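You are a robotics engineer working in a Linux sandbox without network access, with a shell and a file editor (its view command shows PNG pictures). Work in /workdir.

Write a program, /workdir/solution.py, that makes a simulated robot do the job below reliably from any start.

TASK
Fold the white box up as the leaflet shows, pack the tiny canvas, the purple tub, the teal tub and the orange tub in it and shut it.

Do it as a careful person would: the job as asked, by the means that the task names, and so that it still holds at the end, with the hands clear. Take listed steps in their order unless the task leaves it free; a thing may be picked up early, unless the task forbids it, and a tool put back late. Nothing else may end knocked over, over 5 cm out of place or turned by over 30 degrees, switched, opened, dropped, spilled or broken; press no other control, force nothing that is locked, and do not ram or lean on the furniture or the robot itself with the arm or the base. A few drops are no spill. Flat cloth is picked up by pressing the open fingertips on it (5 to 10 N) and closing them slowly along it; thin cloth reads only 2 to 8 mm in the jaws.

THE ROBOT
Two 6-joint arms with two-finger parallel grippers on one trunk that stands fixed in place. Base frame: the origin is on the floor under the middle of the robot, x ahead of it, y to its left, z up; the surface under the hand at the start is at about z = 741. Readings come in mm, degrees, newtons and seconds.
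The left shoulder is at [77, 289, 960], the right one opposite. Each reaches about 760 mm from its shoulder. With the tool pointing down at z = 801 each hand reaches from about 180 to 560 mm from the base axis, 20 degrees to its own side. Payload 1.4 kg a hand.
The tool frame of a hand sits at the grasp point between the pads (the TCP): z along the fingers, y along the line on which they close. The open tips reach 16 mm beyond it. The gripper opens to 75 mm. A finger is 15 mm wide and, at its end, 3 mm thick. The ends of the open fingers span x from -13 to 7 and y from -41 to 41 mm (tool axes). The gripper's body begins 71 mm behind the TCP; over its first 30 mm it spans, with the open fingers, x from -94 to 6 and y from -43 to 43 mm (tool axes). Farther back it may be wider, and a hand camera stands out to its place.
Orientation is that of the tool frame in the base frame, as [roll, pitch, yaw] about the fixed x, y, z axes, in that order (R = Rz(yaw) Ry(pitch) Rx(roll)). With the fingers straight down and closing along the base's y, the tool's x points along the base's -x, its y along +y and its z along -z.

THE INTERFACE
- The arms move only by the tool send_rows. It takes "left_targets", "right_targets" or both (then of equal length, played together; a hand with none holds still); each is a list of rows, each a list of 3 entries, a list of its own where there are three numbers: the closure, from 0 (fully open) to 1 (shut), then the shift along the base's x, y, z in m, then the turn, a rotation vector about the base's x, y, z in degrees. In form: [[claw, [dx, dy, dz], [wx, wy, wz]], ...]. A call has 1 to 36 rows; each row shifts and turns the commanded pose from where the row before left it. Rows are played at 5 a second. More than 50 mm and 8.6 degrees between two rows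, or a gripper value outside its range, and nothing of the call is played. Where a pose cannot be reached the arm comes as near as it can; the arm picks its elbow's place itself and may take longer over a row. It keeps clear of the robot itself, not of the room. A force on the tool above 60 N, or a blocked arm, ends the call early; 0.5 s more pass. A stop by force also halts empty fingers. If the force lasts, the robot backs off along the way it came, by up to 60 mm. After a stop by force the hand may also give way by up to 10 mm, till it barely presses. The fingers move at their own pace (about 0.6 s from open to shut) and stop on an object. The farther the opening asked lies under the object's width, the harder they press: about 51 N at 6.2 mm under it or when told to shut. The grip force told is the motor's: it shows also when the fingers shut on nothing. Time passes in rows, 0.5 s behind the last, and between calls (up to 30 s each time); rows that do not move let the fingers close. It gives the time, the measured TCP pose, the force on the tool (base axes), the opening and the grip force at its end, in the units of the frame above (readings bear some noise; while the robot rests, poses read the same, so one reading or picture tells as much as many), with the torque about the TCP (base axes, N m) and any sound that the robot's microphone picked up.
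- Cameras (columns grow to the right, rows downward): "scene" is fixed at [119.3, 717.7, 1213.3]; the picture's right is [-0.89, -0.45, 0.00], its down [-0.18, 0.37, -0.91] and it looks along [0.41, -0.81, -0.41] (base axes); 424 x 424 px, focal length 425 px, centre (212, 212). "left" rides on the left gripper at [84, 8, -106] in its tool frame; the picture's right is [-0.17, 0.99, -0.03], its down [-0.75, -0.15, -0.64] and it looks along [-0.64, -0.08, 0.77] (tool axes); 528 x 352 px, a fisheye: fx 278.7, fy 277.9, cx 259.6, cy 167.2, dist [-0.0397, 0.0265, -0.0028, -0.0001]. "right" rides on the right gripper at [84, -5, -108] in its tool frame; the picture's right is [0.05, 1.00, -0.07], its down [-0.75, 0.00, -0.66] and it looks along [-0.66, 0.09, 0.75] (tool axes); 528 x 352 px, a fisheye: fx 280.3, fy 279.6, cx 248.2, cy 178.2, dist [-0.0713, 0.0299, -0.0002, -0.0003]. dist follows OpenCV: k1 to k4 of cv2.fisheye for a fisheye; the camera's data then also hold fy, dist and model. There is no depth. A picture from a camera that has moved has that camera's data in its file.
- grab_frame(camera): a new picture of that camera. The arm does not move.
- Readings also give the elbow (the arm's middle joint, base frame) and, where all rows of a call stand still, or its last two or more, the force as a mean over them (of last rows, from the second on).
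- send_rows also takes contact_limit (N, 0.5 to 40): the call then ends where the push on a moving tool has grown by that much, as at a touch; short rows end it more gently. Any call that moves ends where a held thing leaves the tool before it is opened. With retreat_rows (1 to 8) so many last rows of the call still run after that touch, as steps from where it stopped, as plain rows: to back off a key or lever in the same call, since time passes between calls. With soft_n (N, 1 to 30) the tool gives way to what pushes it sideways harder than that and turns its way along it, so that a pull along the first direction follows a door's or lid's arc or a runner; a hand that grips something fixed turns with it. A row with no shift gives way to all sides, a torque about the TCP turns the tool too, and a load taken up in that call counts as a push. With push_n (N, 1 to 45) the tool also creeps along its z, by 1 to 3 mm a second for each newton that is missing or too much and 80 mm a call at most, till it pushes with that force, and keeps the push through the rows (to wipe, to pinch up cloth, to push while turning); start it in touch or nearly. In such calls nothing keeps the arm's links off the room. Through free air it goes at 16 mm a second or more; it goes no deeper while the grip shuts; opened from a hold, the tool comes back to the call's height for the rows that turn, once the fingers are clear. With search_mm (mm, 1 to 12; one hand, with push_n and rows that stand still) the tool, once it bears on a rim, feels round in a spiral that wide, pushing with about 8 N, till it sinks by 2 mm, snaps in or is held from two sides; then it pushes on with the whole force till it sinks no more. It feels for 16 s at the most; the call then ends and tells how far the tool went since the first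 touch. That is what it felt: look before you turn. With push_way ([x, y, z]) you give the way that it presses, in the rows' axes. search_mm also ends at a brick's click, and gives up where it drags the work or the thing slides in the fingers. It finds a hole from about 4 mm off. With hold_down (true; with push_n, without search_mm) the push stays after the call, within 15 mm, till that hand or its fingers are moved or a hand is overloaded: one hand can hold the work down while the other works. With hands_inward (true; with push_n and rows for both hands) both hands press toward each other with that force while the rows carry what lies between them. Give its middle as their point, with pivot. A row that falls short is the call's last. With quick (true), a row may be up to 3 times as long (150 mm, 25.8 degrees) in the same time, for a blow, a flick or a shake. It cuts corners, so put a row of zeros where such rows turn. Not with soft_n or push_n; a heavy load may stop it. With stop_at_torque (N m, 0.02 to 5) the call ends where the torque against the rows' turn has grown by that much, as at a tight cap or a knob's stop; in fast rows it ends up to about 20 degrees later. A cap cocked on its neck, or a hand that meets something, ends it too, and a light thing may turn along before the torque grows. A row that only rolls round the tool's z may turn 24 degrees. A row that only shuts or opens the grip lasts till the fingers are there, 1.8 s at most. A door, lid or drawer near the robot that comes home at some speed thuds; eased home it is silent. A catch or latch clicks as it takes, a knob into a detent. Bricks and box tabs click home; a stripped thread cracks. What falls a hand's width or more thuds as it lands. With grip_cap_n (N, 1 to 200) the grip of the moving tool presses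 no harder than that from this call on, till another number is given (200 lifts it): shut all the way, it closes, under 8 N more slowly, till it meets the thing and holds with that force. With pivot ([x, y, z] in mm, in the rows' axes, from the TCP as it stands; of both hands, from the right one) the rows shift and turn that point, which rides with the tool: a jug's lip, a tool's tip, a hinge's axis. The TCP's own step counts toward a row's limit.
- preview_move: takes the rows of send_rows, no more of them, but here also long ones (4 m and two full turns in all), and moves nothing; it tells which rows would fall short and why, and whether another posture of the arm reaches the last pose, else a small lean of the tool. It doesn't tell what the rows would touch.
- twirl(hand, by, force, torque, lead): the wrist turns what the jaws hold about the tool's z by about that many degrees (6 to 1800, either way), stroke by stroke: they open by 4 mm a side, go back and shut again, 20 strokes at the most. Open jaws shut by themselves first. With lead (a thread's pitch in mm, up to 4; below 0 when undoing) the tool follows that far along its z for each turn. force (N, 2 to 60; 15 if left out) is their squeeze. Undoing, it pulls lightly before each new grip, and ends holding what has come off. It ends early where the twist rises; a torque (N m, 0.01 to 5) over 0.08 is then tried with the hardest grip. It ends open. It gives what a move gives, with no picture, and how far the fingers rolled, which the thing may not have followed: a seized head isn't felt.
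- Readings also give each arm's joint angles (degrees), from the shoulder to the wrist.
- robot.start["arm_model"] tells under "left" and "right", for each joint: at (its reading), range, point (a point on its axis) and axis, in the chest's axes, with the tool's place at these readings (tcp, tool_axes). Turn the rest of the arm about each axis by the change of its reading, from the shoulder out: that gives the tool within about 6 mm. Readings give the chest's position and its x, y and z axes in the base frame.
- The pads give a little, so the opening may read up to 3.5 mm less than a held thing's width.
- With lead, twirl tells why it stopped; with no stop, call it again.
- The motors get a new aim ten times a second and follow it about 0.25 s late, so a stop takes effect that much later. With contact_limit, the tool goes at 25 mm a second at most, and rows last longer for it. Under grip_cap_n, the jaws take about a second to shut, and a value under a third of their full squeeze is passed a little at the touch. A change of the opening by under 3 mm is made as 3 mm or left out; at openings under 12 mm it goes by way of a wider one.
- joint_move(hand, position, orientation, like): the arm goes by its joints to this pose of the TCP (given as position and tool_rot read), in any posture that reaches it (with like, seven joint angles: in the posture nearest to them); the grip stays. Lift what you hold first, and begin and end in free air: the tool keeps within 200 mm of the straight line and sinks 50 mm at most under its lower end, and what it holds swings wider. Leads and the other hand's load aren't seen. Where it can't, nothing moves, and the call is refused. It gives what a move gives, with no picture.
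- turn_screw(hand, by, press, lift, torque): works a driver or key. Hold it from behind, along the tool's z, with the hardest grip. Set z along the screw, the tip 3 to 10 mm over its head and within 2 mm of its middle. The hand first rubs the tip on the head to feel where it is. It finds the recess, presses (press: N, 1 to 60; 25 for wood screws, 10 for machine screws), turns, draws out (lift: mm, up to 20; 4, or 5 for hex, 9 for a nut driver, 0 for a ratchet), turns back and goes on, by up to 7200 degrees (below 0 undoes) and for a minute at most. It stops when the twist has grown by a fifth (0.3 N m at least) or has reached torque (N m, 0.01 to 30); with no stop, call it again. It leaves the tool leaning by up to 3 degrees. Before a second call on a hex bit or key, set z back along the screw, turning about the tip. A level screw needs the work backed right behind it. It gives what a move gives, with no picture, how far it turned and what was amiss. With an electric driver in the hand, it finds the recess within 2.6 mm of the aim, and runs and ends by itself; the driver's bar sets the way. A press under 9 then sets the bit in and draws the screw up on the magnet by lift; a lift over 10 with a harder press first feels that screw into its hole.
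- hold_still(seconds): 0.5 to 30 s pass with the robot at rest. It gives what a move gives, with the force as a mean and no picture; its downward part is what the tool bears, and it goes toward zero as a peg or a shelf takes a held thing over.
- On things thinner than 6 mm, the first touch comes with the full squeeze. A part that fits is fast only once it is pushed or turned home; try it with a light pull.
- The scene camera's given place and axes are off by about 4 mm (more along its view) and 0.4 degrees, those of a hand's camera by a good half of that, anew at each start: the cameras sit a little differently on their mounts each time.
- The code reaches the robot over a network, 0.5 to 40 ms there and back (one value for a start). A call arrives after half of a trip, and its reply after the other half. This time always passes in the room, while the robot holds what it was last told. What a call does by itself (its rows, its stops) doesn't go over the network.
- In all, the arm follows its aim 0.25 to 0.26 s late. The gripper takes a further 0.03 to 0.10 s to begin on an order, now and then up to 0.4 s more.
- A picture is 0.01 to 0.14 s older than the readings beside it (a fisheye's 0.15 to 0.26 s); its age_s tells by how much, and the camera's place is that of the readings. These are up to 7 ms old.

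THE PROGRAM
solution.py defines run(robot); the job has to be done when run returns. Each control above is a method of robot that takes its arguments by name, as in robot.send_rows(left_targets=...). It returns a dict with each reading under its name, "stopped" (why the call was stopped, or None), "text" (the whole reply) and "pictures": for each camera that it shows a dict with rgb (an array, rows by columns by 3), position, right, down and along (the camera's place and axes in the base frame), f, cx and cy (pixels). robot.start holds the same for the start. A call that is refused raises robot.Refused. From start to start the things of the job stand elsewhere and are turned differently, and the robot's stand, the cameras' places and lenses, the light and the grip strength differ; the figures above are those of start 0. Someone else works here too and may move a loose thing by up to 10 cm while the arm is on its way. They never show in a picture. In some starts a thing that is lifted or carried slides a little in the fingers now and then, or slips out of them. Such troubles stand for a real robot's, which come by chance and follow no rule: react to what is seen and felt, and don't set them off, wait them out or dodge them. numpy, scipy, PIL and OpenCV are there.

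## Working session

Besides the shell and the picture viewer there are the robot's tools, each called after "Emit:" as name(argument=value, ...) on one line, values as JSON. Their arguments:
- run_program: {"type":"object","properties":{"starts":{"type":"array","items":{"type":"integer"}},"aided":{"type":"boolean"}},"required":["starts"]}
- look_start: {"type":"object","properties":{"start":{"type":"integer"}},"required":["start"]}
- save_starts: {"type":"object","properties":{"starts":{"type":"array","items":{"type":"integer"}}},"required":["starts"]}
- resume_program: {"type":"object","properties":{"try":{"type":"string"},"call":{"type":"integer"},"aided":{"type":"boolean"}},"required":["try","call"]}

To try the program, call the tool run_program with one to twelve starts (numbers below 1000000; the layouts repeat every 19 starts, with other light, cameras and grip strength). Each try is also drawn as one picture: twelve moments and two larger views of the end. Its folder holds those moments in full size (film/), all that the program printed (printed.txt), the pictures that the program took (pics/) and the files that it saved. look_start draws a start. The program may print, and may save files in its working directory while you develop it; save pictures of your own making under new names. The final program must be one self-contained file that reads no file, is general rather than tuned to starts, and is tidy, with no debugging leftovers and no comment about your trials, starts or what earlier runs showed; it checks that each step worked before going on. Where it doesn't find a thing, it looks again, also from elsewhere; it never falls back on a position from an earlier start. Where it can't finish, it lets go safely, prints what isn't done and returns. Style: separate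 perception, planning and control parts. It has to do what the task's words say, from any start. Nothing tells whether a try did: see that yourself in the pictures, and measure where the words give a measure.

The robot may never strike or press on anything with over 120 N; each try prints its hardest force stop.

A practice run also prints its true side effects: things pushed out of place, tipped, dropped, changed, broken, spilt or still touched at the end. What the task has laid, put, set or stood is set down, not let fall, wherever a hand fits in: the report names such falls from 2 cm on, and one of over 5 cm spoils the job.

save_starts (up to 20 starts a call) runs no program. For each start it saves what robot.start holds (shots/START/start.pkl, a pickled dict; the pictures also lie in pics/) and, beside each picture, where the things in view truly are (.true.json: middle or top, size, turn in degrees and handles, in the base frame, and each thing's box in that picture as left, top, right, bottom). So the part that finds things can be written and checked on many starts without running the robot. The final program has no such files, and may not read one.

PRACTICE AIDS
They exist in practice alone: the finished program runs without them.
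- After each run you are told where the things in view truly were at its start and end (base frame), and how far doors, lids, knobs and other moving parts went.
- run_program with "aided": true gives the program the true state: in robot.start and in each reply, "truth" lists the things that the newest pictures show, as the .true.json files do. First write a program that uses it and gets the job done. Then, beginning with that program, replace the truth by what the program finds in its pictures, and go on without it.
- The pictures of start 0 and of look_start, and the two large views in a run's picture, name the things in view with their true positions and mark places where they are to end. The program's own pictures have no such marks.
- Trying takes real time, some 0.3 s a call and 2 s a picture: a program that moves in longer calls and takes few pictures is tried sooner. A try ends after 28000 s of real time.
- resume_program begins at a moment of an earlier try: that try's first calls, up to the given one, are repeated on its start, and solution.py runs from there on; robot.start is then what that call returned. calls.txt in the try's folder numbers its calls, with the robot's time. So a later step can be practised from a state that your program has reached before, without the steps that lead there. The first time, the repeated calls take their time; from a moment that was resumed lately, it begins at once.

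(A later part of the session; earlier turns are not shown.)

View /workdir/v/scenes1.png

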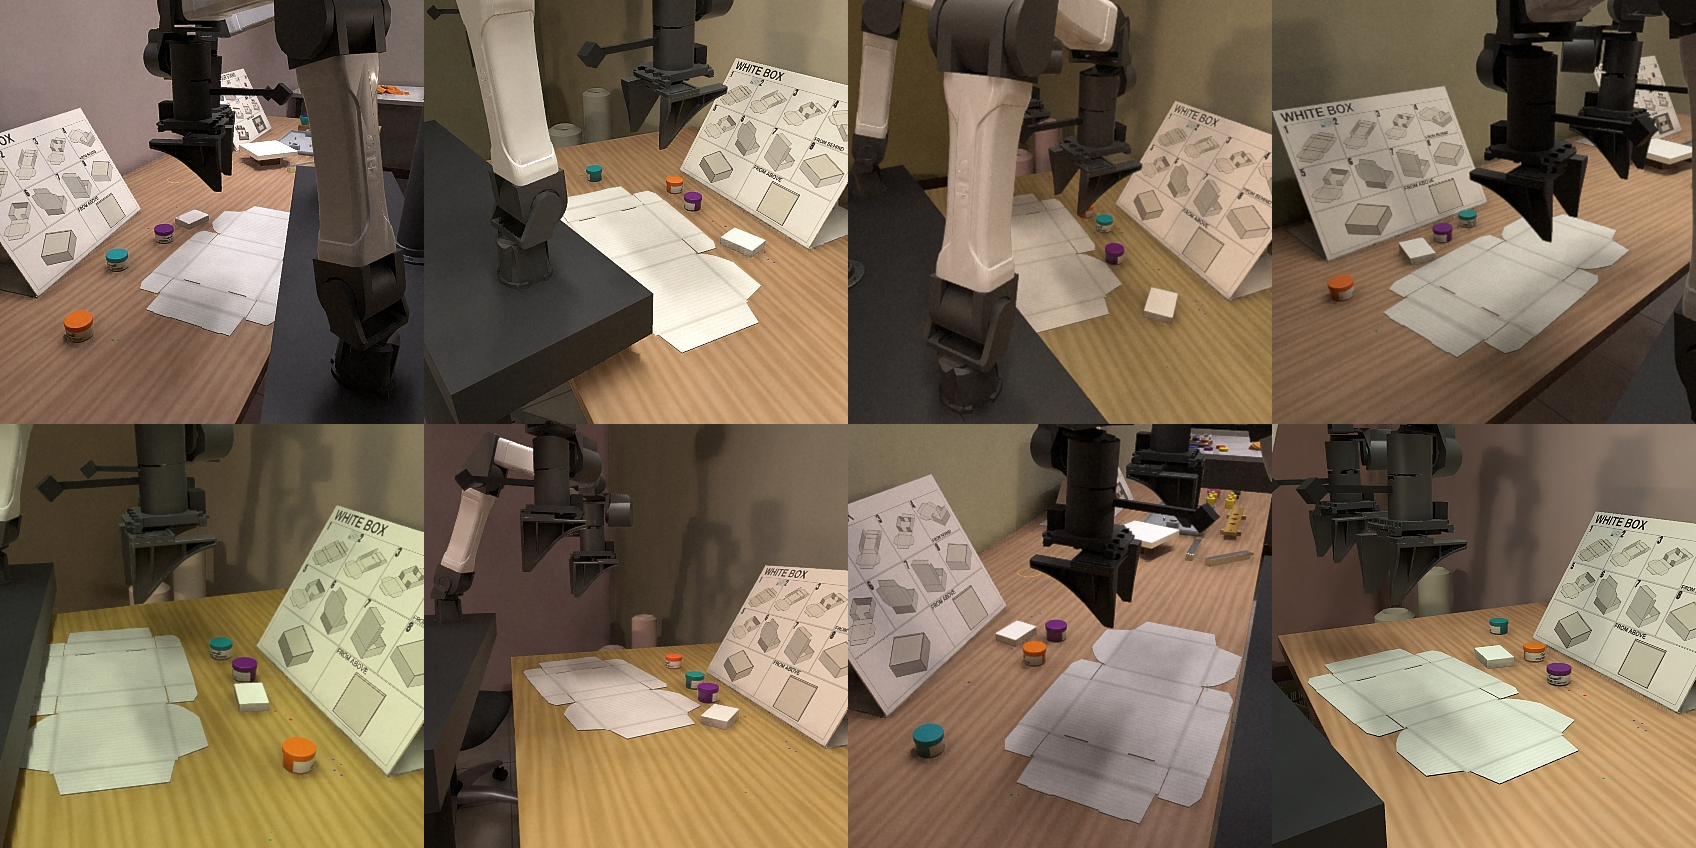

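View /workdir/v/right0.png

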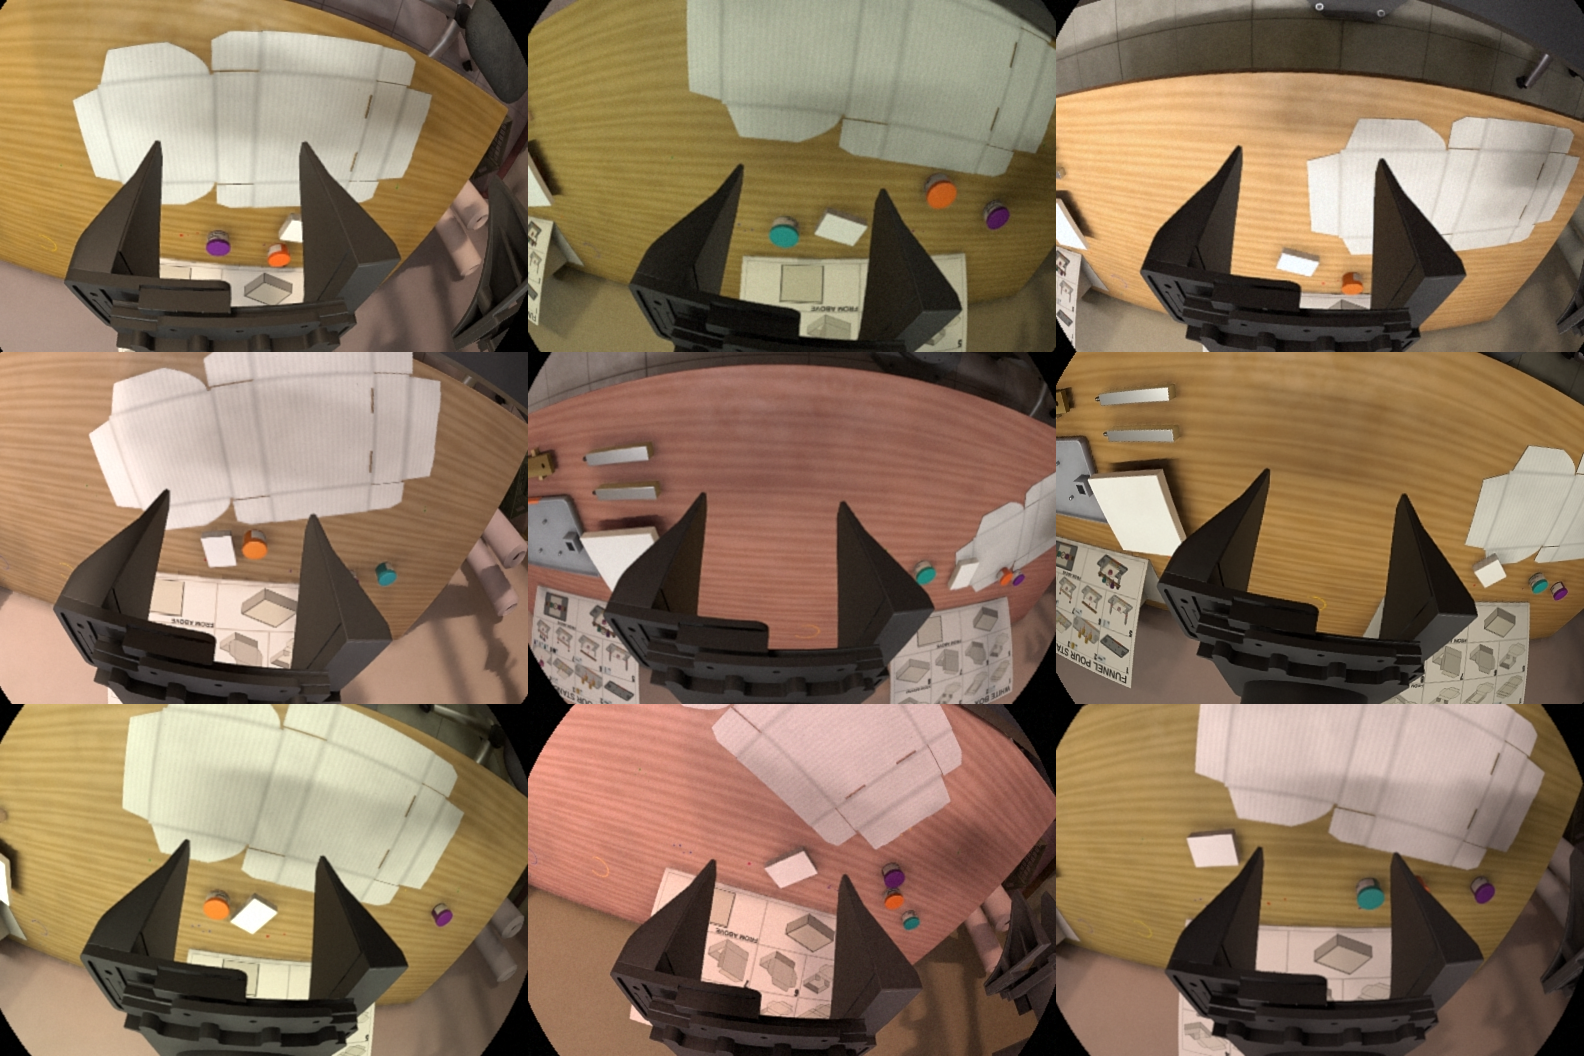

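```bash
cd /workdir; mkdir -p dev; cat > dev/kin.py <<'EOF'
import numpy as np, pickle
from scipy.spatial.transform import Rotation as Rot
def rot(axis,deg):
    return Rot.from_rotvec(np.radians(deg)*np.asarray(axis,float)/np.linalg.norm(axis)).as_matrix()
class Arm:
    def __init__(s,model,chest):
        idx=[0,1,3,4,5,6]
        s.at=np.array(model['at'])[idx]; s.rng=np.array(model['range'])[idx]
        s.pt=np.array(model['point'])[idx]+chest; s.ax=np.array(model['axis'])[idx]
        s.tcp=np.array(model['tcp'])+chest; s.R=np.array(model['tool_axes']).T
    def fk(s,q,full=False):
        R=np.eye(3);t=np.zeros(3);P=[];A=[]
        for i in range(6):
            P.append(R@s.pt[i]+t);A.append(R@s.ax[i])
            Ri=rot(s.ax[i],q[i]-s.at[i]); ti=s.pt[i]-Ri@s.pt[i]
            t=R@ti+t;R=R@Ri
        if full: return R@s.tcp+t,R@s.R,np.array(P),np.array(A)
        return R@s.tcp+t,R@s.R
if __name__=='__main__':
    np.set_printoptions(precision=2,suppress=True,linewidth=200)
    for i in (0,3):
        d=pickle.load(open(f'shots/{i}/start.pkl','rb'))
        for h in ('left','right'):
            a=Arm(d['arm_model'][h],np.zeros(3))
            for q in ([0,0,90,90,90,0],[0,0,90,0,90,0],[0,0,0,0,90,0]):
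                p,R,P,A=a.fk(q,True)
                print(h,q,p,R.T.ravel()); print(np.c_[P,A])
        break
EOF
python3 dev/kin.py
cat > solution.py <<'EOF'
import numpy as np, os, time
from scipy.spatial.transform import Rotation as Rot
def rot(axis,deg):
    return Rot.from_rotvec(np.radians(deg)*np.asarray(axis,float)/np.linalg.norm(axis)).as_matrix()
DOWN=np.diag([-1.,1,-1])
def run(robot):
    np.set_printoptions(precision=1,suppress=True,linewidth=200)
    s=robot.start
    print(os.getcwd(), [m for m in dir(robot) if not m.startswith('_')])
    P={h:np.array(s[h+'_position']) for h in ('left','right')}
    R={h:Rot.from_euler('xyz',s[h+'_tool_rot'],degrees=True).as_matrix() for h in P}
    def go(h,p,r,c=0):
        d=np.array(p,float)-P[h]; w=Rot.from_matrix(r@R[h].T).as_rotvec(degrees=True)
        n=int(max(np.linalg.norm(d)/30,np.linalg.norm(w)/8))+1
        t0=time.time()
        o=robot.send_rows(**{h+'_targets':[[c,list(d/n/1000),list(w/n)]]*n})
        P[h]=np.array(p,float);R[h]=r
        Rm=Rot.from_euler('xyz',o[h+'_tool_rot'],degrees=True).as_matrix()
        print(h,'cmd',P[h],'err',o[h+'_position']-P[h],Rot.from_matrix(Rm@r.T).as_rotvec(degrees=True),o[h+'_contact_force'],o['stopped'],list(o['pictures']),time.time()-t0)
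        return o
    o=go('right',[560,-30,960],rot([0,1,0],-15)@DOWN); print(o['text']); print(o.keys())
    o=robot.grab_frame(camera='right'); print(o['text']); print(o.keys()); print(o.get('truth'))
    o=go('right',[700,-30,950],rot([0,1,0],-40)@DOWN)
    robot.grab_frame(camera='right')
    o=go('right',[730,60,970],rot([0,1,0],-45)@DOWN)
    robot.grab_frame(camera='right')
    o=go('right',[400,-200,950],DOWN)
    o=go('left',[400,60,900],DOWN)
    o=go('right',[400,-130,850],rot([0,0,1],90)@rot([0,1,0],-35)@DOWN)
    robot.grab_frame(camera='right');robot.grab_frame(camera='scene')
    o=go('left',[400,60,900],rot([0,0,1],-90)@DOWN)
    robot.grab_frame(camera='right');robot.grab_frame(camera='scene')
    o=go('left',[400,60,900],rot([0,0,1],-90)@DOWN,1)
    robot.grab_frame(camera='right');robot.grab_frame(camera='left')
    o=go('left',[400,60,900],rot([0,0,1],60)@DOWN,1)
    robot.grab_frame(camera='right');robot.grab_frame(camera='scene')
    print(robot.preview_move(left_targets=[[0,[0.5,0,0],[0,0,0]]])['text'])
    print(robot.hold_still(seconds=0.5)['text'])
EOF
```

```text
left [0, 0, 90, 90, 90, 0] [281.05 299.98  83.68] [-1.  0. -0.  0.  1. -0.  0.  0. -1.]
[[ 60.   300.   -40.9    0.     0.    -1.  ]
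 [ 79.98 299.98   0.     0.     1.     0.  ]
 [ 80.04 299.95 264.05   0.     1.    -0.  ]
 [325.02 299.96 323.99   0.     1.     0.  ]
 [364.46 300.01 250.03   1.    -0.     0.  ]
 [325.03 300.   214.69  -0.    -0.     1.  ]]
left [0, 0, 90, 0, 90, 0] [565.32 299.96 280.02] [ 0. -0. -1.  0.  1. -0.  1. -0.  0.]
[[ 60.   300.   -40.9    0.     0.    -1.  ]
 [ 79.98 299.98   0.     0.     1.     0.  ]
 [ 80.04 299.95 264.05   0.     1.    -0.  ]
 [325.02 299.96 323.99   0.     1.     0.  ]
 [398.97 300.01 363.43  -0.     0.     1.  ]
 [434.32 299.99 324.    -1.     0.    -0.  ]]
left [0, 0, 0, 0, 90, 0] [ 64.08 300.   749.33] [ 1. -0.  0.  0.  1.  0. -0.  0.  1.]
[[ 60.   300.   -40.9    0.     0.    -1.  ]
 [ 79.98 299.98   0.     0.     1.     0.  ]
 [ 80.04 299.95 264.05   0.     1.    -0.  ]
 [ 20.11 299.99 509.03   0.     1.    -0.  ]
 [-19.34 300.04 582.98  -1.     0.    -0.  ]
 [ 20.09 300.02 618.33   0.    -0.    -1.  ]]
right [0, 0, 90, 90, 90, 0] [ 280.97 -300.02   83.68] [-1.  0.  0.  0.  1.  0. -0.  0. -1.]
[[  60.   -300.    -40.9     0.      0.      1.  ]
 [  80.   -300.02    0.     -0.      1.      0.  ]
 [  79.95 -299.98  263.95   -0.      1.      0.  ]
 [ 324.98 -299.99  324.04   -0.      1.     -0.  ]
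 [ 364.45 -300.    249.98   -1.     -0.      0.  ]
 [ 325.01 -299.97  214.74   -0.      0.     -1.  ]]
right [0, 0, 90, 0, 90, 0] [ 565.34 -300.01  280.03] [-0.  0. -1. -0.  1.  0.  1.  0. -0.]
[[  60.   -300.    -40.9     0.      0.      1.  ]
 [  80.   -300.02    0.     -0.      1.      0.  ]
 [  79.95 -299.98  263.95   -0.      1.      0.  ]
 [ 324.98 -299.99  324.04   -0.      1.     -0.  ]
 [ 399.04 -299.99  363.51   -0.     -0.     -1.  ]
 [ 434.28 -299.96  324.07    1.      0.     -0.  ]]
right [0, 0, 0, 0, 90, 0] [  63.87 -300.03  749.34] [ 1.  0. -0. -0.  1. -0.  0.  0.  1.]
[[  60.   -300.    -40.9     0.      0.      1.  ]
 [  80.   -300.02    0.     -0.      1.      0.  ]
 [  79.95 -299.98  263.95   -0.      1.      0.  ]
 [  19.86 -300.01  508.98   -0.      1.     -0.  ]
 [ -19.61 -300.02  583.04    1.      0.     -0.  ]
 [  19.83 -299.99  618.28    0.      0.      1.  ]]
```

Emit:
run_program(starts=[0], aided=true)

```text
start 0: the program ran to its end; ended at 21 s after 22 calls; force stops 0; side effects: none; picture: runs/002_start0/film.png
truly, at the start (base frame, mm): white box middle [419.0, 14.0, 742.0], turned -178.0 degrees; tiny canvas middle [610.0, 36.0, 750.0], turned 74.0 degrees; white box inside top [419.0, 13.0, 743.0], turned -178.0 degrees; purple tub middle [638.0, -117.0, 756.0], turned -65.0 degrees; teal tub middle [730.0, 181.0, 756.0], turned -159.0 degrees; orange tub middle [679.0, -1.0, 756.0], turned 34.0 degrees; white box right back ear middle [310.0, -94.0, 742.0], turned to 0.0 degrees (shut 90.0, open 0.0); white box right lid wing middle [322.0, -200.0, 742.0], turned to 0.0 degrees (shut 90.0, open 0.0); white box back wall middle [422.0, -92.0, 742.0], turned to -0.0 degrees (shut 90.0, open 0.0);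 white box right side middle [307.0, 11.0, 742.0], turned to -0.0 degrees (shut 90.0, open 0.0); white box right front ear middle [304.0, 117.0, 742.0], turned to -0.0 degrees (shut 90.0, open 0.0); white box lid middle [424.0, -194.0, 742.0], turned to 0.0 degrees (shut 90.0, open 0.0); white box front wall middle [416.0, 120.0, 742.0], turned to -0.0 degrees (shut 90.0, open 0.0); white box wall top middle [415.0, 148.0, 742.0], turned to -0.0 degrees (shut 90.0, open 0.0); white box inner wall middle [414.0, 176.0, 742.0], turned to -0.0 degrees (shut 90.0, open 0.0); white box left back ear middle [533.0, -88.0, 742.0], turned to 0.0 degrees (shut 90.0, open 0.0)
truly, at the end (base frame, mm): white box middle [419.0, 14.0, 742.0], turned -178.0 degrees; tiny canvas middle [610.0, 36.0, 750.0], turned 74.0 degrees; white box inside top [419.0, 13.0, 743.0], turned -178.0 degrees; purple tub middle [638.0, -117.0, 756.0], turned -65.0 degrees; teal tub middle [730.0, 181.0, 756.0], turned -159.0 degrees; orange tub middle [679.0, -1.0, 756.0], turned 34.0 degrees; white box front wall middle [416.0, 120.0, 742.0], turned to -0.0 degrees (shut 90.0, open 0.0); white box wall top middle [415.0, 148.0, 742.0], turned to -0.0 degrees (shut 90.0, open 0.0); white box right side middle [307.0, 11.0, 742.0], turned to -0.0 degrees (shut 90.0, open 0.0); white box right front ear middle [304.0, 117.0, 742.0], turned to -0.0 degrees (shut 90.0, open 0.0); white box inner wall middle [414.0, 176.0, 742.0], turned to -0.0 degrees (shut 90.0, open 0.0); white box left side middle [531.0, 17.0, 742.0], turned to -0.0 degrees (shut 90.0, open 0.0); white box right lid wing middle [322.0, -200.0, 742.0], turned to 0.0 degrees (shut 90.0, open 0.0); white box left front ear middle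 [527.0, 124.0, 742.0], turned to -0.0 degrees (shut 90.0, open 0.0); white box back wall middle [422.0, -92.0, 742.0], turned to -0.0 degrees (shut 90.0, open 0.0); white box right back ear middle [310.0, -94.0, 742.0], turned to 0.0 degrees (shut 90.0, open 0.0)
truly, parts that move: white box right back ear turns from 90 (shut) to 0 (open) degrees: 0 at the start, 0 to 0 on the way, 0 at the end; white box right lid wing turns from 90 (shut) to 0 (open) degrees: 0 at the start, 0 to 0 on the way, 0 at the end; white box back wall turns from 90 (shut) to 0 (open) degrees: -0 at the start, -0 to -0 on the way, -0 at the end; white box right side turns from 90 (shut) to 0 (open) degrees: -0 at the start, -0 to -0 on the way, -0 at the end; white box right front ear turns from 90 (shut) to 0 (open) degrees: -0 at the start, -0 to -0 on the way, -0 at the end; white box lid turns from 90 (shut) to 0 (open) degrees: 0 at the start, 0 to 0 on the way, 0 at the end; white box front wall turns from 90 (shut) to 0 (open) degrees: -0 at the start, -0 to -0 on the way, -0 at the end; white box wall top turns from 90 (shut) to 0 (open) degrees: -0 at the start, -0 to -0 on the way, -0 at the end
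[1.0, 0.03, 0.0], 'pivot': [416.0, 94.0, 742.0], 'now': -0.0, 'shut_open': [90.0, 0.0]}, {'name': 'white box right side', 'centre': [307.0, 11.0, 742.0], 'moves': 'turns', 'axis': [-0.03, 1.0, 0.0], 'pivot': [333.0, 12.0, 742.0], 'now': -0.0, 'shut_open': [90.0, 0.0]}, {'name': 'white box wall top', 'centre': [415.0, 148.0, 742.0], 'moves': 'turns', 'axis': [1.0, 0.03, 0.0], 'pivot': [415.0, 146.0, 742.0], 'now': -0.0, 'shut_open': [90.0, 0.0]}, {'name': 'white box right back ear', 'centre': [310.0, -94.0, 742.0], 'handles': [[315.0, -115.0, 742.0]], 'moves': 'turns', 'axis': [-1.0, -0.03, 0.0], 'pivot': [308.0, -66.0, 742.0], 'now': 0.0, 'shut_open': [90.0, 0.0]}]
right cmd [700. -30. 950.] err [-188.3  -27.4    4.8] [ 1.2 21.2  0.1] [-2.1, -0.8, 0.8] None [] 0.8387641906738281
right cmd [730.  60. 970.] err [-222.1 -118.   -15.5] [ 0.5 26.8  0.2] [0.1, 1.4, -0.7] None [] 0.634624719619751
right cmd [ 400. -200.  950.] err [-221.5 -114.6  -19.4] [ 0.8 26.7 -0.6] [-0.7, -0.3, 1.0] None [] 2.67903208732605
left cmd [400.  60. 900.] err [-1.  -0.8 -0.5] [-0.  -0.2 -0.2] [-3.0, 1.7, -0.8] None [] 1.3267669677734375
right cmd [ 400. -130.  850.] err [-224.4 -144.    22. ] [-36.5  18.7 -30.2] [1.5, -0.6, 0.6] None [] 1.5827763080596924
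left cmd [400.  60. 900.] err [-0.2 -0.1 -1. ] [0.2 0.3 0.4] [1.0, -1.5, 0.9] None [] 2.1042754650115967
left cmd [400.  60. 900.] err [ 0.4 -0.4 -0.5] [-0.1  0.1 -0. ] [-0.6, 1.2, 0.1] None [] 0.8573687076568604
left cmd [400.  60. 900.] err [ 0.7 -0.7  0.4] [-0.1 -0.1 -0.3] [2.6, -2.0, 0.1] None [] 2.725675582885742
left hand would fall short: row 1 (row 1: joint 4 at its end (1 is at the shoulder); short by 407.0 mm and 0.0 degrees; no clear posture reaches the last pose from here)
t: 20.6
left_position: [399.9, 59.9, 899.3]
left_tool_rot: [-180.0, 0.1, -120.4]
left_contact_force: [0.9, -1.3, -0.3]
left_mean force: [1.57, -1.06, -0.01]
left_torque: [0.03, 0.01, 0.01]
left_finger_gap: 0.0
left_grip_force: 39.0
left_joint angles: [29.2, 33.5, 0.0, 79.5, 67.0, 90.1, 88.8]
left_elbow: [204.9, 219.0, 1180.0]
right_position: [175.2, -273.3, 871.8]
right_tool_rot: [172.6, -4.9, -123.5]
right_contact_force: [0.4, -0.5, -0.4]
right_mean force: [1.03, -0.08, 0.07]
right_torque: [0.03, 0.0, 0.03]
right_finger_gap: 74.9
right_grip_force: 0.1
right_joint angles: [20.9, -12.9, 0.0, 142.9, 58.3, 86.8, -35.5]
right_elbow: [24.1, -314.0, 1217.2]
chest position: [-0.0, 0.0, 959.9]
chest axes: [[1.0, 0.0, 0.0], [0.0, 1.0, 0.0], [0.0, 0.0, 1.0]]
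```

```bash
cd /workdir; ls -R runs | head -80; cut -c1-400 runs/002_start0/printed.txt | head -70; cat runs/002_start0/calls.txt
```

```text
runs:
002_start0

runs/002_start0:
calls.txt
film
film.png
pics
printed.txt
solution.py

runs/002_start0/film:
00_0s.png
01_7s.png
02_7s.png
03_11s.png
04_11s.png
05_14s.png
06_14s.png
07_19s.png
08_19s.png
09_20s.png
10_20s.png
11_21s.png

runs/002_start0/pics:
000_left.json
000_left.png
000_right.json
000_right.png
000_scene.json
000_scene.png
002_right.json
002_right.png
004_right.json
004_right.png
006_right.json
006_right.png
011_right.json
011_right.png
012_scene.json
012_scene.png
014_right.json
014_right.png
015_scene.json
015_scene.png
017_right.json
017_right.png
018_left.json
018_left.png
021_right.json
021_right.png
022_scene.json
022_scene.png
/workdir/runs/002_start0 ['Refused', 'start']
right cmd [560. -30. 960.] err [-91.  -25.7  -3.6] [ 1.6  4.2 -0.1] [-2.1, -1.7, -0.7] None [] 1.420090675354004
t: 1.8
left_position: [313.1, 117.3, 984.4]
left_tool_rot: [179.9, 0.1, 179.9]
left_contact_force: [0.3, -0.3, -0.2]
left_torque: [0.0, -0.01, -0.03]
left_finger_gap: 74.9
left_grip_force: 0.0
left_joint angles: [31.6, 16.8, 0.0, 84.2, 78.9, 90.1, 31.5]
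left_elbow: [141.9, 249.1, 1213.0]
right_position: [469.0, -55.7, 956.4]
right_tool_rot: [178.4, 10.8, 179.5]
right_contact_force: [-2.1, -1.7, -0.7]
right_torque: [0.09, -0.13, 0.0]
right_finger_gap: 74.9
right_grip_force: 0.1
right_joint angles: [29.6, 54.4, 0.0, 29.2, 86.3, 94.0, 29.6]
right_elbow: [263.9, -183.9, 1114.0]
right hand out of reach, approached as far as the arm can: row 6 (row 6: joint 4 at its end (1 is at the shoulder); short by 19.0 mm and 1.0 degrees)
right joints allow a turn about the tool's z of: [90.0, 0.0]
chest position: [-0.0, 0.0, 959.9]
chest axes: [[1.0, 0.0, 0.0], [0.0, 1.0, 0.0], [0.0, 0.0, 1.0]]
dict_keys(['stopped', 'text', 't', 'left_position', 'left_tool_rot', 'left_contact_force', 'left_torque', 'left_finger_gap', 'left_grip_force', 'left_joint angles', 'left_elbow', 'right_position', 'right_tool_rot', 'right_contact_force', 'right_torque', 'right_finger_gap', 'right_grip_force', 'right_joint angles', 'right_elbow', 'right hand out of reach, approached as far as the arm can', "right j
taken
dict_keys(['stopped', 'text', 'taken', 'truth', 'pictures'])
[{'name': 'white box', 'centre': [419.0, 14.0, 742.0], 'size': [172.0, 159.0, 2.0], 'yaw': -178.0, 'tilt': 0, 'foot_top_z': [741.0, 743.0]}, {'name': 'tiny canvas', 'centre': [610.0, 36.0, 750.0], 'size': [76.0, 54.0, 18.0], 'yaw': 74.0, 'tilt': 0, 'foot_top_z': [741.0, 759.0]}, {'name': 'white box inside', 'top': [419.0, 13.0, 743.0], 'size': [146.0, 126.0], 'yaw': -178.0}, {'name': 'purple tub',
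right cmd [700. -30. 950.] err [-188.3  -27.4    4.8] [ 1.2 21.2  0.1] [-2.1, -0.8, 0.8] None [] 0.8387641906738281
right cmd [730.  60. 970.] err [-222.1 -118.   -15.5] [ 0.5 26.8  0.2] [0.1, 1.4, -0.7] None [] 0.634624719619751
right cmd [ 400. -200.  950.] err [-221.5 -114.6  -19.4] [ 0.8 26.7 -0.6] [-0.7, -0.3, 1.0] None [] 2.67903208732605
left cmd [400.  60. 900.] err [-1.  -0.8 -0.5] [-0.  -0.2 -0.2] [-3.0, 1.7, -0.8] None [] 1.3267669677734375
right cmd [ 400. -130.  850.] err [-224.4 -144.    22. ] [-36.5  18.7 -30.2] [1.5, -0.6, 0.6] None [] 1.5827763080596924
left cmd [400.  60. 900.] err [-0.2 -0.1 -1. ] [0.2 0.3 0.4] [1.0, -1.5, 0.9] None [] 2.1042754650115967
left cmd [400.  60. 900.] err [ 0.4 -0.4 -0.5] [-0.1  0.1 -0. ] [-0.6, 1.2, 0.1] None [] 0.8573687076568604
left cmd [400.  60. 900.] err [ 0.7 -0.7  0.4] [-0.1 -0.1 -0.3] [2.6, -2.0, 0.1] None [] 2.725675582885742
left hand would fall short: row 1 (row 1: joint 4 at its end (1 is at the shoulder); short by 407.0 mm and 0.0 degrees; no clear posture reaches the last pose from here)
t: 20.6
left_position: [399.9, 59.9, 899.3]
left_tool_rot: [-180.0, 0.1, -120.4]
left_contact_force: [0.9, -1.3, -0.3]
left_mean force: [1.57, -1.06, -0.01]
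left_torque: [0.03, 0.01, 0.01]
left_finger_gap: 0.0
left_grip_force: 39.0
left_joint angles: [29.2, 33.5, 0.0, 79.5, 67.0, 90.1, 88.8]
left_elbow: [204.9, 219.0, 1180.0]
right_position: [175.2, -273.3, 871.8]
right_tool_rot: [172.6, -4.9, -123.5]
right_contact_force: [0.4, -0.5, -0.4]
right_mean force: [1.03, -0.08, 0.07]
right_torque: [0.03, 0.0, 0.03]
right_finger_gap: 74.9
right_grip_force: 0.1
right_joint angles: [20.9, -12.9, 0.0, 142.9, 58.3, 86.8, -35.5]
right_elbow: [24.1, -314.0, 1217.2]
chest position: [-0.0, 0.0, 959.9]
chest axes: [[1.0, 0.0, 0.0], [0.0, 1.0, 0.0], [0.0, 0.0, 1.0]]
1 1.8 s send_rows
2 1.8 s grab_frame
3 2.8 s send_rows
4 2.9 s grab_frame
5 3.6 s send_rows
6 3.6 s grab_frame
7 7.2 s send_rows
8 8.7 s send_rows
9 10.8 s send_rows
10 10.9 s grab_frame
11 10.9 s grab_frame
12 13.8 s send_rows
13 13.9 s grab_frame
14 13.9 s grab_frame
15 15.1 s send_rows
16 15.1 s grab_frame
17 15.1 s grab_frame
18 19.5 s send_rows
19 19.5 s grab_frame
20 19.5 s grab_frame
21 19.6 s preview_move
22 20.6 s hold_still
```

View /workdir/runs/002_start0/film.png

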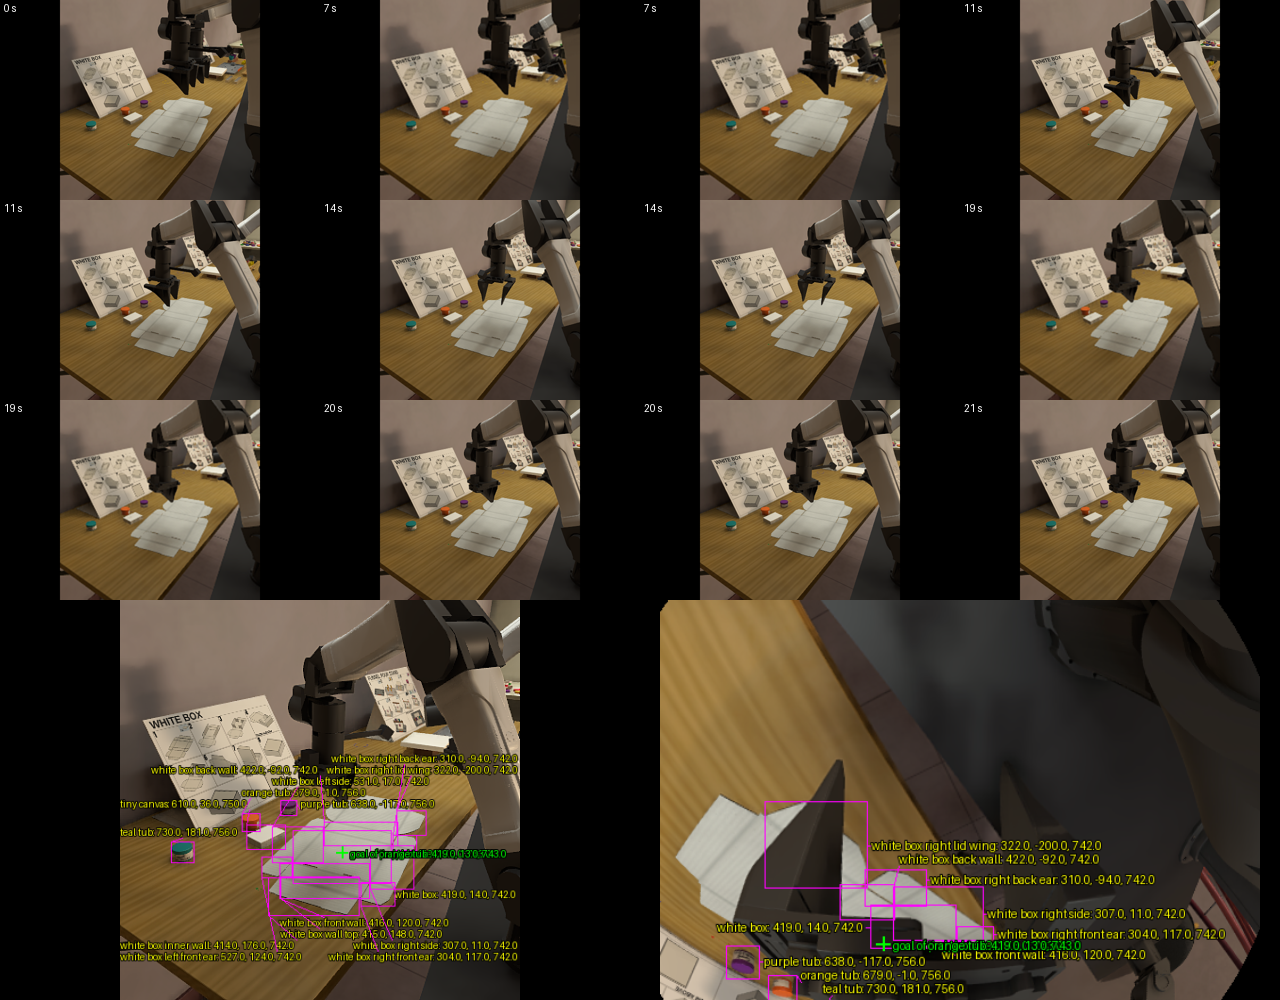

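```bash
cd /workdir; cat > dev/lib.py <<'EOF'
import numpy as np, os, time, pickle, cv2
from scipy.spatial.transform import Rotation as Rot
np.set_printoptions(precision=1,suppress=True,linewidth=220)
HANDS=('left','right')
SIGN={'left':1.0,'right':-1.0}
DOWN=np.diag([-1.,1,-1])
def rx(d):
    c,s=np.cos(np.radians(d)),np.sin(np.radians(d)); return np.array([[1,0,0],[0,c,-s],[0,s,c]])
def ry(d):
    c,s=np.cos(np.radians(d)),np.sin(np.radians(d)); return np.array([[c,0,s],[0,1,0],[-s,0,c]])
def rz(d):
    c,s=np.cos(np.radians(d)),np.sin(np.radians(d)); return np.array([[c,-s,0],[s,c,0],[0,0,1]])
def rv(v): return Rot.from_rotvec(v,degrees=True).as_matrix()
def logr(R): return Rot.from_matrix(R).as_rotvec(degrees=True)
def V(*a): return np.array(a,float)
LIM=np.array([[-148,173],[-88,118],[2,175],[-88,88],[2,178],[-118,118]],float)
CHEST_Z=959.9
WT=V(44,0,166.3)
L1=264.0; L2=np.hypot(245,60); A2=np.degrees(np.arctan2(60,245))
def fk(h,q,full=False):
    s=SIGN[h]; R=rz(-s*q[0]); p0=V(60,300*s,CHEST_Z); p1=p0+R@V(20,0,0); ay=R[:,1]
    R=R@ry(q[1]); p2=p1+R@V(0,0,L1)
    R=R@ry(q[2]-90); p3=p2+R@V(245,0,60)
    R=R@ry(q[3]-90); p4=p3+R@V(0,0,-74); a4=s*R[:,0]
    R=R@rx(s*(q[4]-90)); a5=s*R[:,2]
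    R=R@rz(s*q[5])@DOWN
    p=p4+R@WT
    if full: return p,R,np.array([p0,p1,p2,p3,p4,p4]),np.array([V(0,0,-s),ay,ay,ay,a4,a5])
    return p,R
def ik(h,p,R):
    s=SIGN[h]; W=p-R@WT-V(60,300*s,CHEST_Z)
    az=np.degrees(np.arctan2(W[1],W[0])); M=rz(-az)@R@DOWN
    b=np.degrees(np.arcsin(np.clip(-M[1,2],-1,1))); phi=np.degrees(np.arctan2(M[0,2],M[2,2])); c=np.degrees(np.arctan2(M[1,0],M[1,1]))
    r=np.hypot(W[0],W[1])-20+74*np.sin(np.radians(phi)); z=W[2]+74*np.cos(np.radians(phi))
    ce=(r*r+z*z-L1*L1-L2*L2)/(2*L1*L2)
    if abs(ce)>1: return None
    e=np.arccos(ce); q2=np.degrees(np.arctan2(r,z)-np.arctan2(L2*np.sin(e),L1+L2*np.cos(e))); q3=np.degrees(e)+A2
    return V(-s*az,q2,q3,phi-q2-q3+180,90+s*b,s*c)
def margin(q):
    if q is None: return -99
    lo=LIM[:,0].copy(); lo[2]=A2+8
    return float(np.min(np.minimum(q-lo,LIM[:,1]-q)))
def tool(heading,lean=0,lean_dir=None):
    """heading: azimuth to which the fingers' slanted backs (tool -x) point; lean toward lean_dir (tip goes that way)"""
    if lean_dir is None: lean_dir=heading
    return rz(lean_dir)@ry(-lean)@rz(heading-lean_dir)@DOWN
def qread(o,h): return np.array(o[h+'_joint angles'])[[0,1,3,4,5,6]]
class Bot:
    def __init__(s,robot):
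        s.r=robot; s.o=robot.start; s.truth={}; s.shots=[]; s.n=0
        s.P={h:s.pos(h) for h in HANDS}; s.R={h:s.rot(h) for h in HANDS}
        s.C={h:float(np.clip(1-s.o[h+'_finger_gap']/75,0,1)) for h in HANDS}
        s.note(s.o)
    def note(s,o):
        for t in o.get('truth') or []: s.truth[t['name'].replace('white box ','')]=t
    def pos(s,h): return np.array(s.o[h+'_position'],float)
    def rot(s,h): return Rot.from_euler('xyz',s.o[h+'_tool_rot'],degrees=True).as_matrix()
    def force(s,h): return np.array(s.o.get(h+'_mean force',s.o[h+'_contact_force']))
    def play(s,paths,verbose=True,**kw):
        n=max(len(p) for p in paths.values())
        paths={h:list(p)+[p[-1]]*(n-len(p)) for h,p in paths.items()}
        for h,p in paths.items():
            for P,R,C in p:
                q=ik(h,P,R)
                if margin(q)<0.5: raise RuntimeError(f'unreachable {h} {P} {q}')
        for i in range(0,n,36):
            a={}
            for h,p in paths.items():
                rows=[]
                for P,R,C in p[i:i+36]:
                    rows.append([float(C),[float(x) for x in (P-s.P[h])/1000],[float(x) for x in logr(R@s.R[h].T)]])
                    s.P[h],s.R[h],s.C[h]=P,R,C
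                a[h+'_targets']=rows
            s.o=s.r.send_rows(**a,**kw); s.n+=1
            extra=[l for l in s.o['text'].split('\n') if not l.startswith(('left_','right_','chest','t:'))]
            if verbose or extra:
                for h in paths:
                    print(f"#{s.n} t={s.o['t']} {h} cmd",s.P[h],'err',s.pos(h)-s.P[h],logr(s.rot(h)@s.R[h].T),'F',s.force(h),'gap',s.o[h+'_finger_gap'],extra if extra else '')
            if s.o['stopped']:
                for h in paths: s.P[h],s.R[h]=s.pos(h),s.rot(h)
                break
        return s.o
    def line(s,h,p=None,R=None,c=None,step=25,turn=8,start=None):
        P0,R0,C0=start or (s.P[h],s.R[h],s.C[h])
        p=P0 if p is None else np.array(p,float); R=R0 if R is None else R; c=C0 if c is None else c
        w=logr(R@R0.T); n=int(max(np.linalg.norm(p-P0)/step,np.linalg.norm(w)/turn))+1
        return [(P0+(p-P0)*k/n,rv(w*k/n)@R0,c) for k in range(1,n+1)]
    def jline(s,h,p,R,c=None):
        c=s.C[h] if c is None else c
        q0=ik(h,s.P[h],s.R[h]); q1=ik(h,np.array(p,float),R)
        if margin(q1)<0.5: raise RuntimeError(f'unreachable {h} {p} {q1}')
        for n in range(1,100):
            ps=[fk(h,q0+(q1-q0)*k/n) for k in range(n+1)]
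            if all(np.linalg.norm(a[0]-b[0])<40 and np.linalg.norm(logr(a[1]@b[1].T))<8.3 for a,b in zip(ps,ps[1:])): break
        return [(P,R,c) for P,R in ps[1:]]
    def go(s,h,p=None,R=None,c=None,step=25,turn=8,wait=0,**kw):
        l=s.line(h,p,R,c,step,turn)
        return s.play({h:l+[l[-1]]*wait},**kw)
    def jgo(s,h,p,R,c=None,wait=0,**kw):
        l=s.jline(h,p,R,c)
        return s.play({h:l+[l[-1]]*wait},**kw)
    def look(s,cam,tag=''):
        o=s.r.grab_frame(camera=cam); s.n+=1; s.note(o); p=o['pictures'][cam]
        s.shots.append(dict(cam=cam,pic=p,tag=tag,n=s.n,o={k:v for k,v in s.o.items() if k not in('pictures','text')},truth=dict(s.truth),cmd={h:(s.P[h],s.R[h],s.C[h]) for h in HANDS}))
        return p
    def angles(s):
        b=s.truth.get('white box')
        return (f"box {b['centre']} {b['yaw']} {b['tilt']} " if b else '')+' '.join(f"{''.join(w[0] for w in n.split()) if ' ' in n else n}={t['now']:.0f}" for n,t in sorted(s.truth.items()) if 'now' in t and abs(t['now'])>0.5)
    def save(s): pickle.dump(s.shots,open('shots.pkl','wb'))
def run(robot):
    b=Bot(robot)
    try: main(b)
    except RuntimeError as e: print('ERR',e)
    finally: b.save()
EOF
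cat > dev/mk.sh <<'EOF'
#!/bin/bash
cd /workdir/dev; cat "$@" > ../solution.py; python3 -m py_compile ../solution.py
EOF
chmod +x dev/mk.sh
cd dev; python3 -c "
from lib import *
for i in range(3):
    d=pickle.load(open(f'../shots/{i}/start.pkl','rb'))
    for h in HANDS:
        q=qread(d,h); p,R=fk(h,q); print(p-d[h+'_position'],ik(h,p,R)-q,d['chest position'])
for p,R in [([640,-60,920],tool(10,45)),([660,-40,900],tool(0,50)),([600,-40,960],tool(0,45)),([400,-130,850],tool(90,35))]:
    print(ik('right',V(*p),R))
"
cat > e1.py <<'EOF'
def main(b):
    b.jgo('left',[300,250,980],tool(0))
    b.jgo('right',[600,-40,960],tool(0,45)); b.look('right')
    b.jgo('right',[680,-40,930],tool(0,58)); b.look('right')
    b.jgo('right',[660,-20,880],tool(10,50)); b.look('right')
    b.jgo('right',[660,-20,850],tool(20,50)); b.look('right')
    b.jgo('right',[400,-200,950],tool(0))
    b.jgo('left',[400,60,880],tool(0))
    b.jgo('right',[400,-110,880],tool(90,45)); b.look('right')
    for c in (0,1):
        for hd in (0,-45,-90,-140,45,70):
            b.jgo('left',[400,60,880],tool(hd),c,wait=3); b.look('right')
        b.look('left')
EOF
./mk.sh lib.py e1.py
```

```text
[-0.   0.3 -0.5] [-0.  0. -0.  0.  0.  0.] [-0.0, 0.0, 959.9]
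[ 0.1 -0.3  0.3] [ 0.  0. -0.  0.  0.  0.] [-0.0, 0.0, 959.9]
[-0.  -0.2  0.1] [-0.  0. -0.  0.  0. -0.] [-0.1, 0.1, 959.9]
[ 0.2  0.4 -0.2] [ 0.  0. -0.  0.  0.  0.] [-0.1, 0.1, 959.9]
[ 0.1 -0.3 -0.2] [ 0.  0. -0.  0.  0.  0.] [-0.1, -0.1, 959.9]
[-0.4 -0.  -0.3] [ 0. -0. -0.  0.  0.  0.] [-0.1, -0.1, 959.9]
[ 24.4  56.6  43.4  35.9 100.2  10.3]
[ 27.4  64.9  34.4  34.1 110.7  18.5]
[ 29.8  50.9  44.1  44.  110.6  22.1]
[ 18.   22.3 110.   35.5  56.9 -68.3]
```

Emit:
run_program(starts=[0], aided=true)

```text
start 0: the program ran to its end; ended at 49 s after 39 calls; force stops 0; side effects: none; picture: runs/003_start0/film.png
truly, at the start (base frame, mm): white box middle [419.0, 14.0, 742.0], turned -178.0 degrees; tiny canvas middle [610.0, 36.0, 750.0], turned 74.0 degrees; white box inside top [419.0, 13.0, 743.0], turned -178.0 degrees; purple tub middle [638.0, -117.0, 756.0], turned -65.0 degrees; teal tub middle [730.0, 181.0, 756.0], turned -159.0 degrees; orange tub middle [679.0, -1.0, 756.0], turned 34.0 degrees; white box right back ear middle [310.0, -94.0, 742.0], turned to 0.0 degrees (shut 90.0, open 0.0); white box right lid wing middle [322.0, -200.0, 742.0], turned to 0.0 degrees (shut 90.0, open 0.0); white box back wall middle [422.0, -92.0, 742.0], turned to -0.0 degrees (shut 90.0, open 0.0); white box right side middle [307.0, 11.0, 742.0], turned to -0.0 degrees (shut 90.0, open 0.0); white box right front ear middle [304.0, 117.0, 742.0], turned to -0.0 degrees (shut 90.0, open 0.0); white box lid middle [424.0, -194.0, 742.0], turned to 0.0 degrees (shut 90.0, open 0.0); white box front wall middle [416.0, 120.0, 742.0], turned to -0.0 degrees (shut 90.0, open 0.0); white box wall top middle [415.0, 148.0, 742.0],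 turned to -0.0 degrees (shut 90.0, open 0.0); white box inner wall middle [414.0, 176.0, 742.0], turned to -0.0 degrees (shut 90.0, open 0.0); white box left back ear middle [533.0, -88.0, 742.0], turned to 0.0 degrees (shut 90.0, open 0.0)
truly, at the end (base frame, mm): white box middle [419.0, 14.0, 742.0], turned -178.0 degrees; tiny canvas middle [610.0, 36.0, 750.0], turned 74.0 degrees; white box inside top [419.0, 13.0, 743.0], turned -178.0 degrees; purple tub middle [638.0, -117.0, 756.0], turned -65.0 degrees; teal tub middle [730.0, 181.0, 756.0], turned -159.0 degrees; orange tub middle [679.0, -1.0, 756.0], turned 34.0 degrees; white box back wall middle [422.0, -92.0, 742.0], turned to -0.0 degrees (shut 90.0, open 0.0); white box front wall middle [416.0, 120.0, 742.0], turned to -0.0 degrees (shut 90.0, open 0.0); white box lid middle [424.0, -194.0, 742.0], turned to 0.0 degrees (shut 90.0, open 0.0); white box wall top middle [415.0, 148.0, 742.0], turned to -0.0 degrees (shut 90.0, open 0.0); white box right back ear middle [310.0, -94.0, 742.0], turned to 0.0 degrees (shut 90.0, open 0.0); white box right side middle [307.0, 11.0, 742.0], turned to -0.0 degrees (shut 90.0, open 0.0); white box right front ear middle [304.0, 117.0, 742.0], turned to -0.0 degrees (shut 90.0, open 0.0); white box inner wall middle [414.0, 176.0, 742.0], turned to -0.0 degrees (shut 90.0, open 0.0); white box right lid wing middle [322.0, -200.0, 742.0], turned to 0.0 degrees (shut 90.0, open 0.0); white box left back ear middle [533.0, -88.0, 742.0], turned to 0.0 degrees (shut 90.0, open 0.0)
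truly, parts that move: white box right back ear turns from 90 (shut) to 0 (open) degrees: 0 at the start, 0 to 0 on the way, 0 at the end; white box right lid wing turns from 90 (shut) to 0 (open) degrees: 0 at the start, 0 to 0 on the way, 0 at the end; white box back wall turns from 90 (shut) to 0 (open) degrees: -0 at the start, -0 to -0 on the way, -0 at the end; white box right side turns from 90 (shut) to 0 (open) degrees: -0 at the start, -0 to -0 on the way, -0 at the end; white box right front ear turns from 90 (shut) to 0 (open) degrees: -0 at the start, -0 to -0 on the way, -0 at the end; white box lid turns from 90 (shut) to 0 (open) degrees: 0 at the start, 0 to 0 on the way, 0 at the end; white box front wall turns from 90 (shut) to 0 (open) degrees: -0 at the start, -0 to -0 on the way, -0 at the end; white box wall top turns from 90 (shut) to 0 (open) degrees: -0 at the start, -0 to -0 on the way, -0 at the end
5 0.4 0.4] [-0.2  0.1  0.2] F [ 0.3 -0.2  0. ] gap 74.9 ["right joints allow a turn about the tool's z of: [100.0, -140.0]"]
#11 t=11.2 left cmd [400.  60. 880.] err [-0.1  0.5  4.6] [ 0.1 -0.1 -0.3] F [-3.8  2.   0.2] gap 74.9 ["left joints allow a turn about the tool's z of: [150.0, -80.0]"]
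#12 t=14.3 right cmd [ 400. -110.  880.] err [ 1.4 -0.7  1. ] [-0.3 -0.1 -0.4] F [ 2.1  0.5 -0.4] gap 74.9 ["right joints allow a turn about the tool's z of: [190.0, -50.0]"]
#14 t=15.7 left cmd [400.  60. 880.] err [ 1.  -0.3  4.2] [-0.  -0.2 -0.3] F [-1.9  1.3 -0.3] gap 74.9 ["left joints allow a turn about the tool's z of: [150.0, -80.0]"]
#16 t=18.1 left cmd [400.  60. 880.] err [ 1.  -0.4  2.2] [-0.   0.1  0.2] F [-2.4  1.6 -0.5] gap 74.9 ["left joints allow a turn about the tool's z of: [110.0, -130.0]"]
#18 t=20.5 left cmd [400.  60. 880.] err [ 0.   0.4 -0.5] [-0.   0.3  0.1] F [ 2.2 -2.   0.2] gap 74.9 ["left joints allow a turn about the tool's z of: [60.0, -170.0]"]
#20 t=23.1 left cmd [400.  60. 880.] err [-0.  -0.3  0.9] [0.1 0.1 0.1] F [-0.3  0.6  0.1] gap 74.9 ["left joints allow a turn about the tool's z of: [10.0, -220.0]"]
#22 t=28.9 left cmd [400.  60. 880.] err [-0.1  0.7 -0.7] [ 0.1 -0.  -0.2] F [ 0.7 -0.1  0.1] gap 74.9 ["left joints allow a turn about the tool's z of: [200.0, -40.0]"]
#24 t=30.8 left cmd [400.  60. 880.] err [-0.1  0.4  0.5] [ 0.   0.  -0.3] F [ 0.3 -0.3  0.1] gap 74.9 ["left joints allow a turn about the tool's z of: [220.0, -10.0]"]
#27 t=33.9 left cmd [400.  60. 880.] err [ 0.7 -0.3  0.6] [ 0.  -0.1  0. ] F [-0.7  0.8 -0. ] gap 0.0 ["left joints allow a turn about the tool's z of: [150.0, -80.0]"]
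#29 t=36.2 left cmd [400.  60. 880.] err [ 0.4  0.3 -0.2] [-0.   0.   0.1] F [-0.8  0.6 -0.5] gap 0.0 ["left joints allow a turn about the tool's z of: [110.0, -130.0]"]
#31 t=38.6 left cmd [400.  60. 880.] err [ 0.7  0.8 -0.1] [-0.   0.1  0.2] F [ 2.  -1.6  0.1] gap 0.0 ["left joints allow a turn about the tool's z of: [60.0, -170.0]"]
#33 t=41.2 left cmd [400.  60. 880.] err [0.5 0.2 0. ] [-0.2  0.1  0. ] F [ 1.6 -1.3  0. ] gap 0.0 ["left joints allow a turn about the tool's z of: [10.0, -220.0]"]
#35 t=47.0 left cmd [400.  60. 880.] err [ 1.1 -0.3 -0.1] [-0.1 -0.4 -0.5] F [-1.3  0.3 -0.3] gap 0.0 ["left joints allow a turn about the tool's z of: [200.0, -40.0]"]
#37 t=49.0 left cmd [400.  60. 880.] err [-0.4  0.4 -0.9] [ 0.2  0.2 -0.5] F [ 1.6 -0.8  0.1] gap 0.0 ["left joints allow a turn about the tool's z of: [220.0, -10.0]"]
```

```bash
cd /workdir; sed -i "s/if not l.startswith(('left_','right_','chest','t:'))/if not l.startswith(('left_','right_','chest','t:')) and 'joints allow' not in l/" dev/lib.py
cat > dev/sheet.py <<'EOF'
import sys,pickle,cv2,numpy as np,glob
def load(run):
    d=sorted(glob.glob(f'/workdir/runs/{int(run):03d}_*'))[0] if run!='last' else sorted(glob.glob('/workdir/runs/*'),key=lambda s:int(s.split('/')[-1].split('_')[0]))[-1]
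    return pickle.load(open(d+'/shots.pkl','rb'))
def tile(ims,cols):
    H=max(i.shape[0] for i in ims);W=max(i.shape[1] for i in ims)
    rows=(len(ims)+cols-1)//cols; out=np.zeros((rows*H,cols*W,3),np.uint8)
    for k,i in enumerate(ims): out[k//cols*H:k//cols*H+i.shape[0],k%cols*W:k%cols*W+i.shape[1]]=i
    return out
if __name__=='__main__':
    S=load(sys.argv[1]); sel=eval(sys.argv[2]) if len(sys.argv)>2 and sys.argv[2]!='all' else range(len(S)); sc=float(sys.argv[3]) if len(sys.argv)>3 else 1
    ims=[]
    for k in sel:
        s=S[k]; im=s['pic']['rgb'][:,:,::-1]
        if s['cam']!='scene': im=im[::-1,::-1]
        else: im=im[72:]
        im=(255*(im/255.)**0.8).astype(np.uint8)
        im=cv2.resize(im,None,fx=sc,fy=sc,interpolation=cv2.INTER_CUBIC if sc>1 else cv2.INTER_AREA)
        cv2.putText(im,f"{k} #{s['n']} {s['cam']} {s['tag']}",(4,14),0,0.5,(0,255,255),1); ims.append(im)
    cv2.imwrite('/workdir/v/s.png',tile(ims,min(len(ims),max(1,int(1600/(528*sc))))))
EOF
python3 dev/sheet.py 3 "range(0,4)" 1.5; cp v/s.png v/s1.png; python3 dev/sheet.py 3 "[5,6,7,8,9,10,12,13,14,16,17,18]" 1
```

```text
(no output)
```

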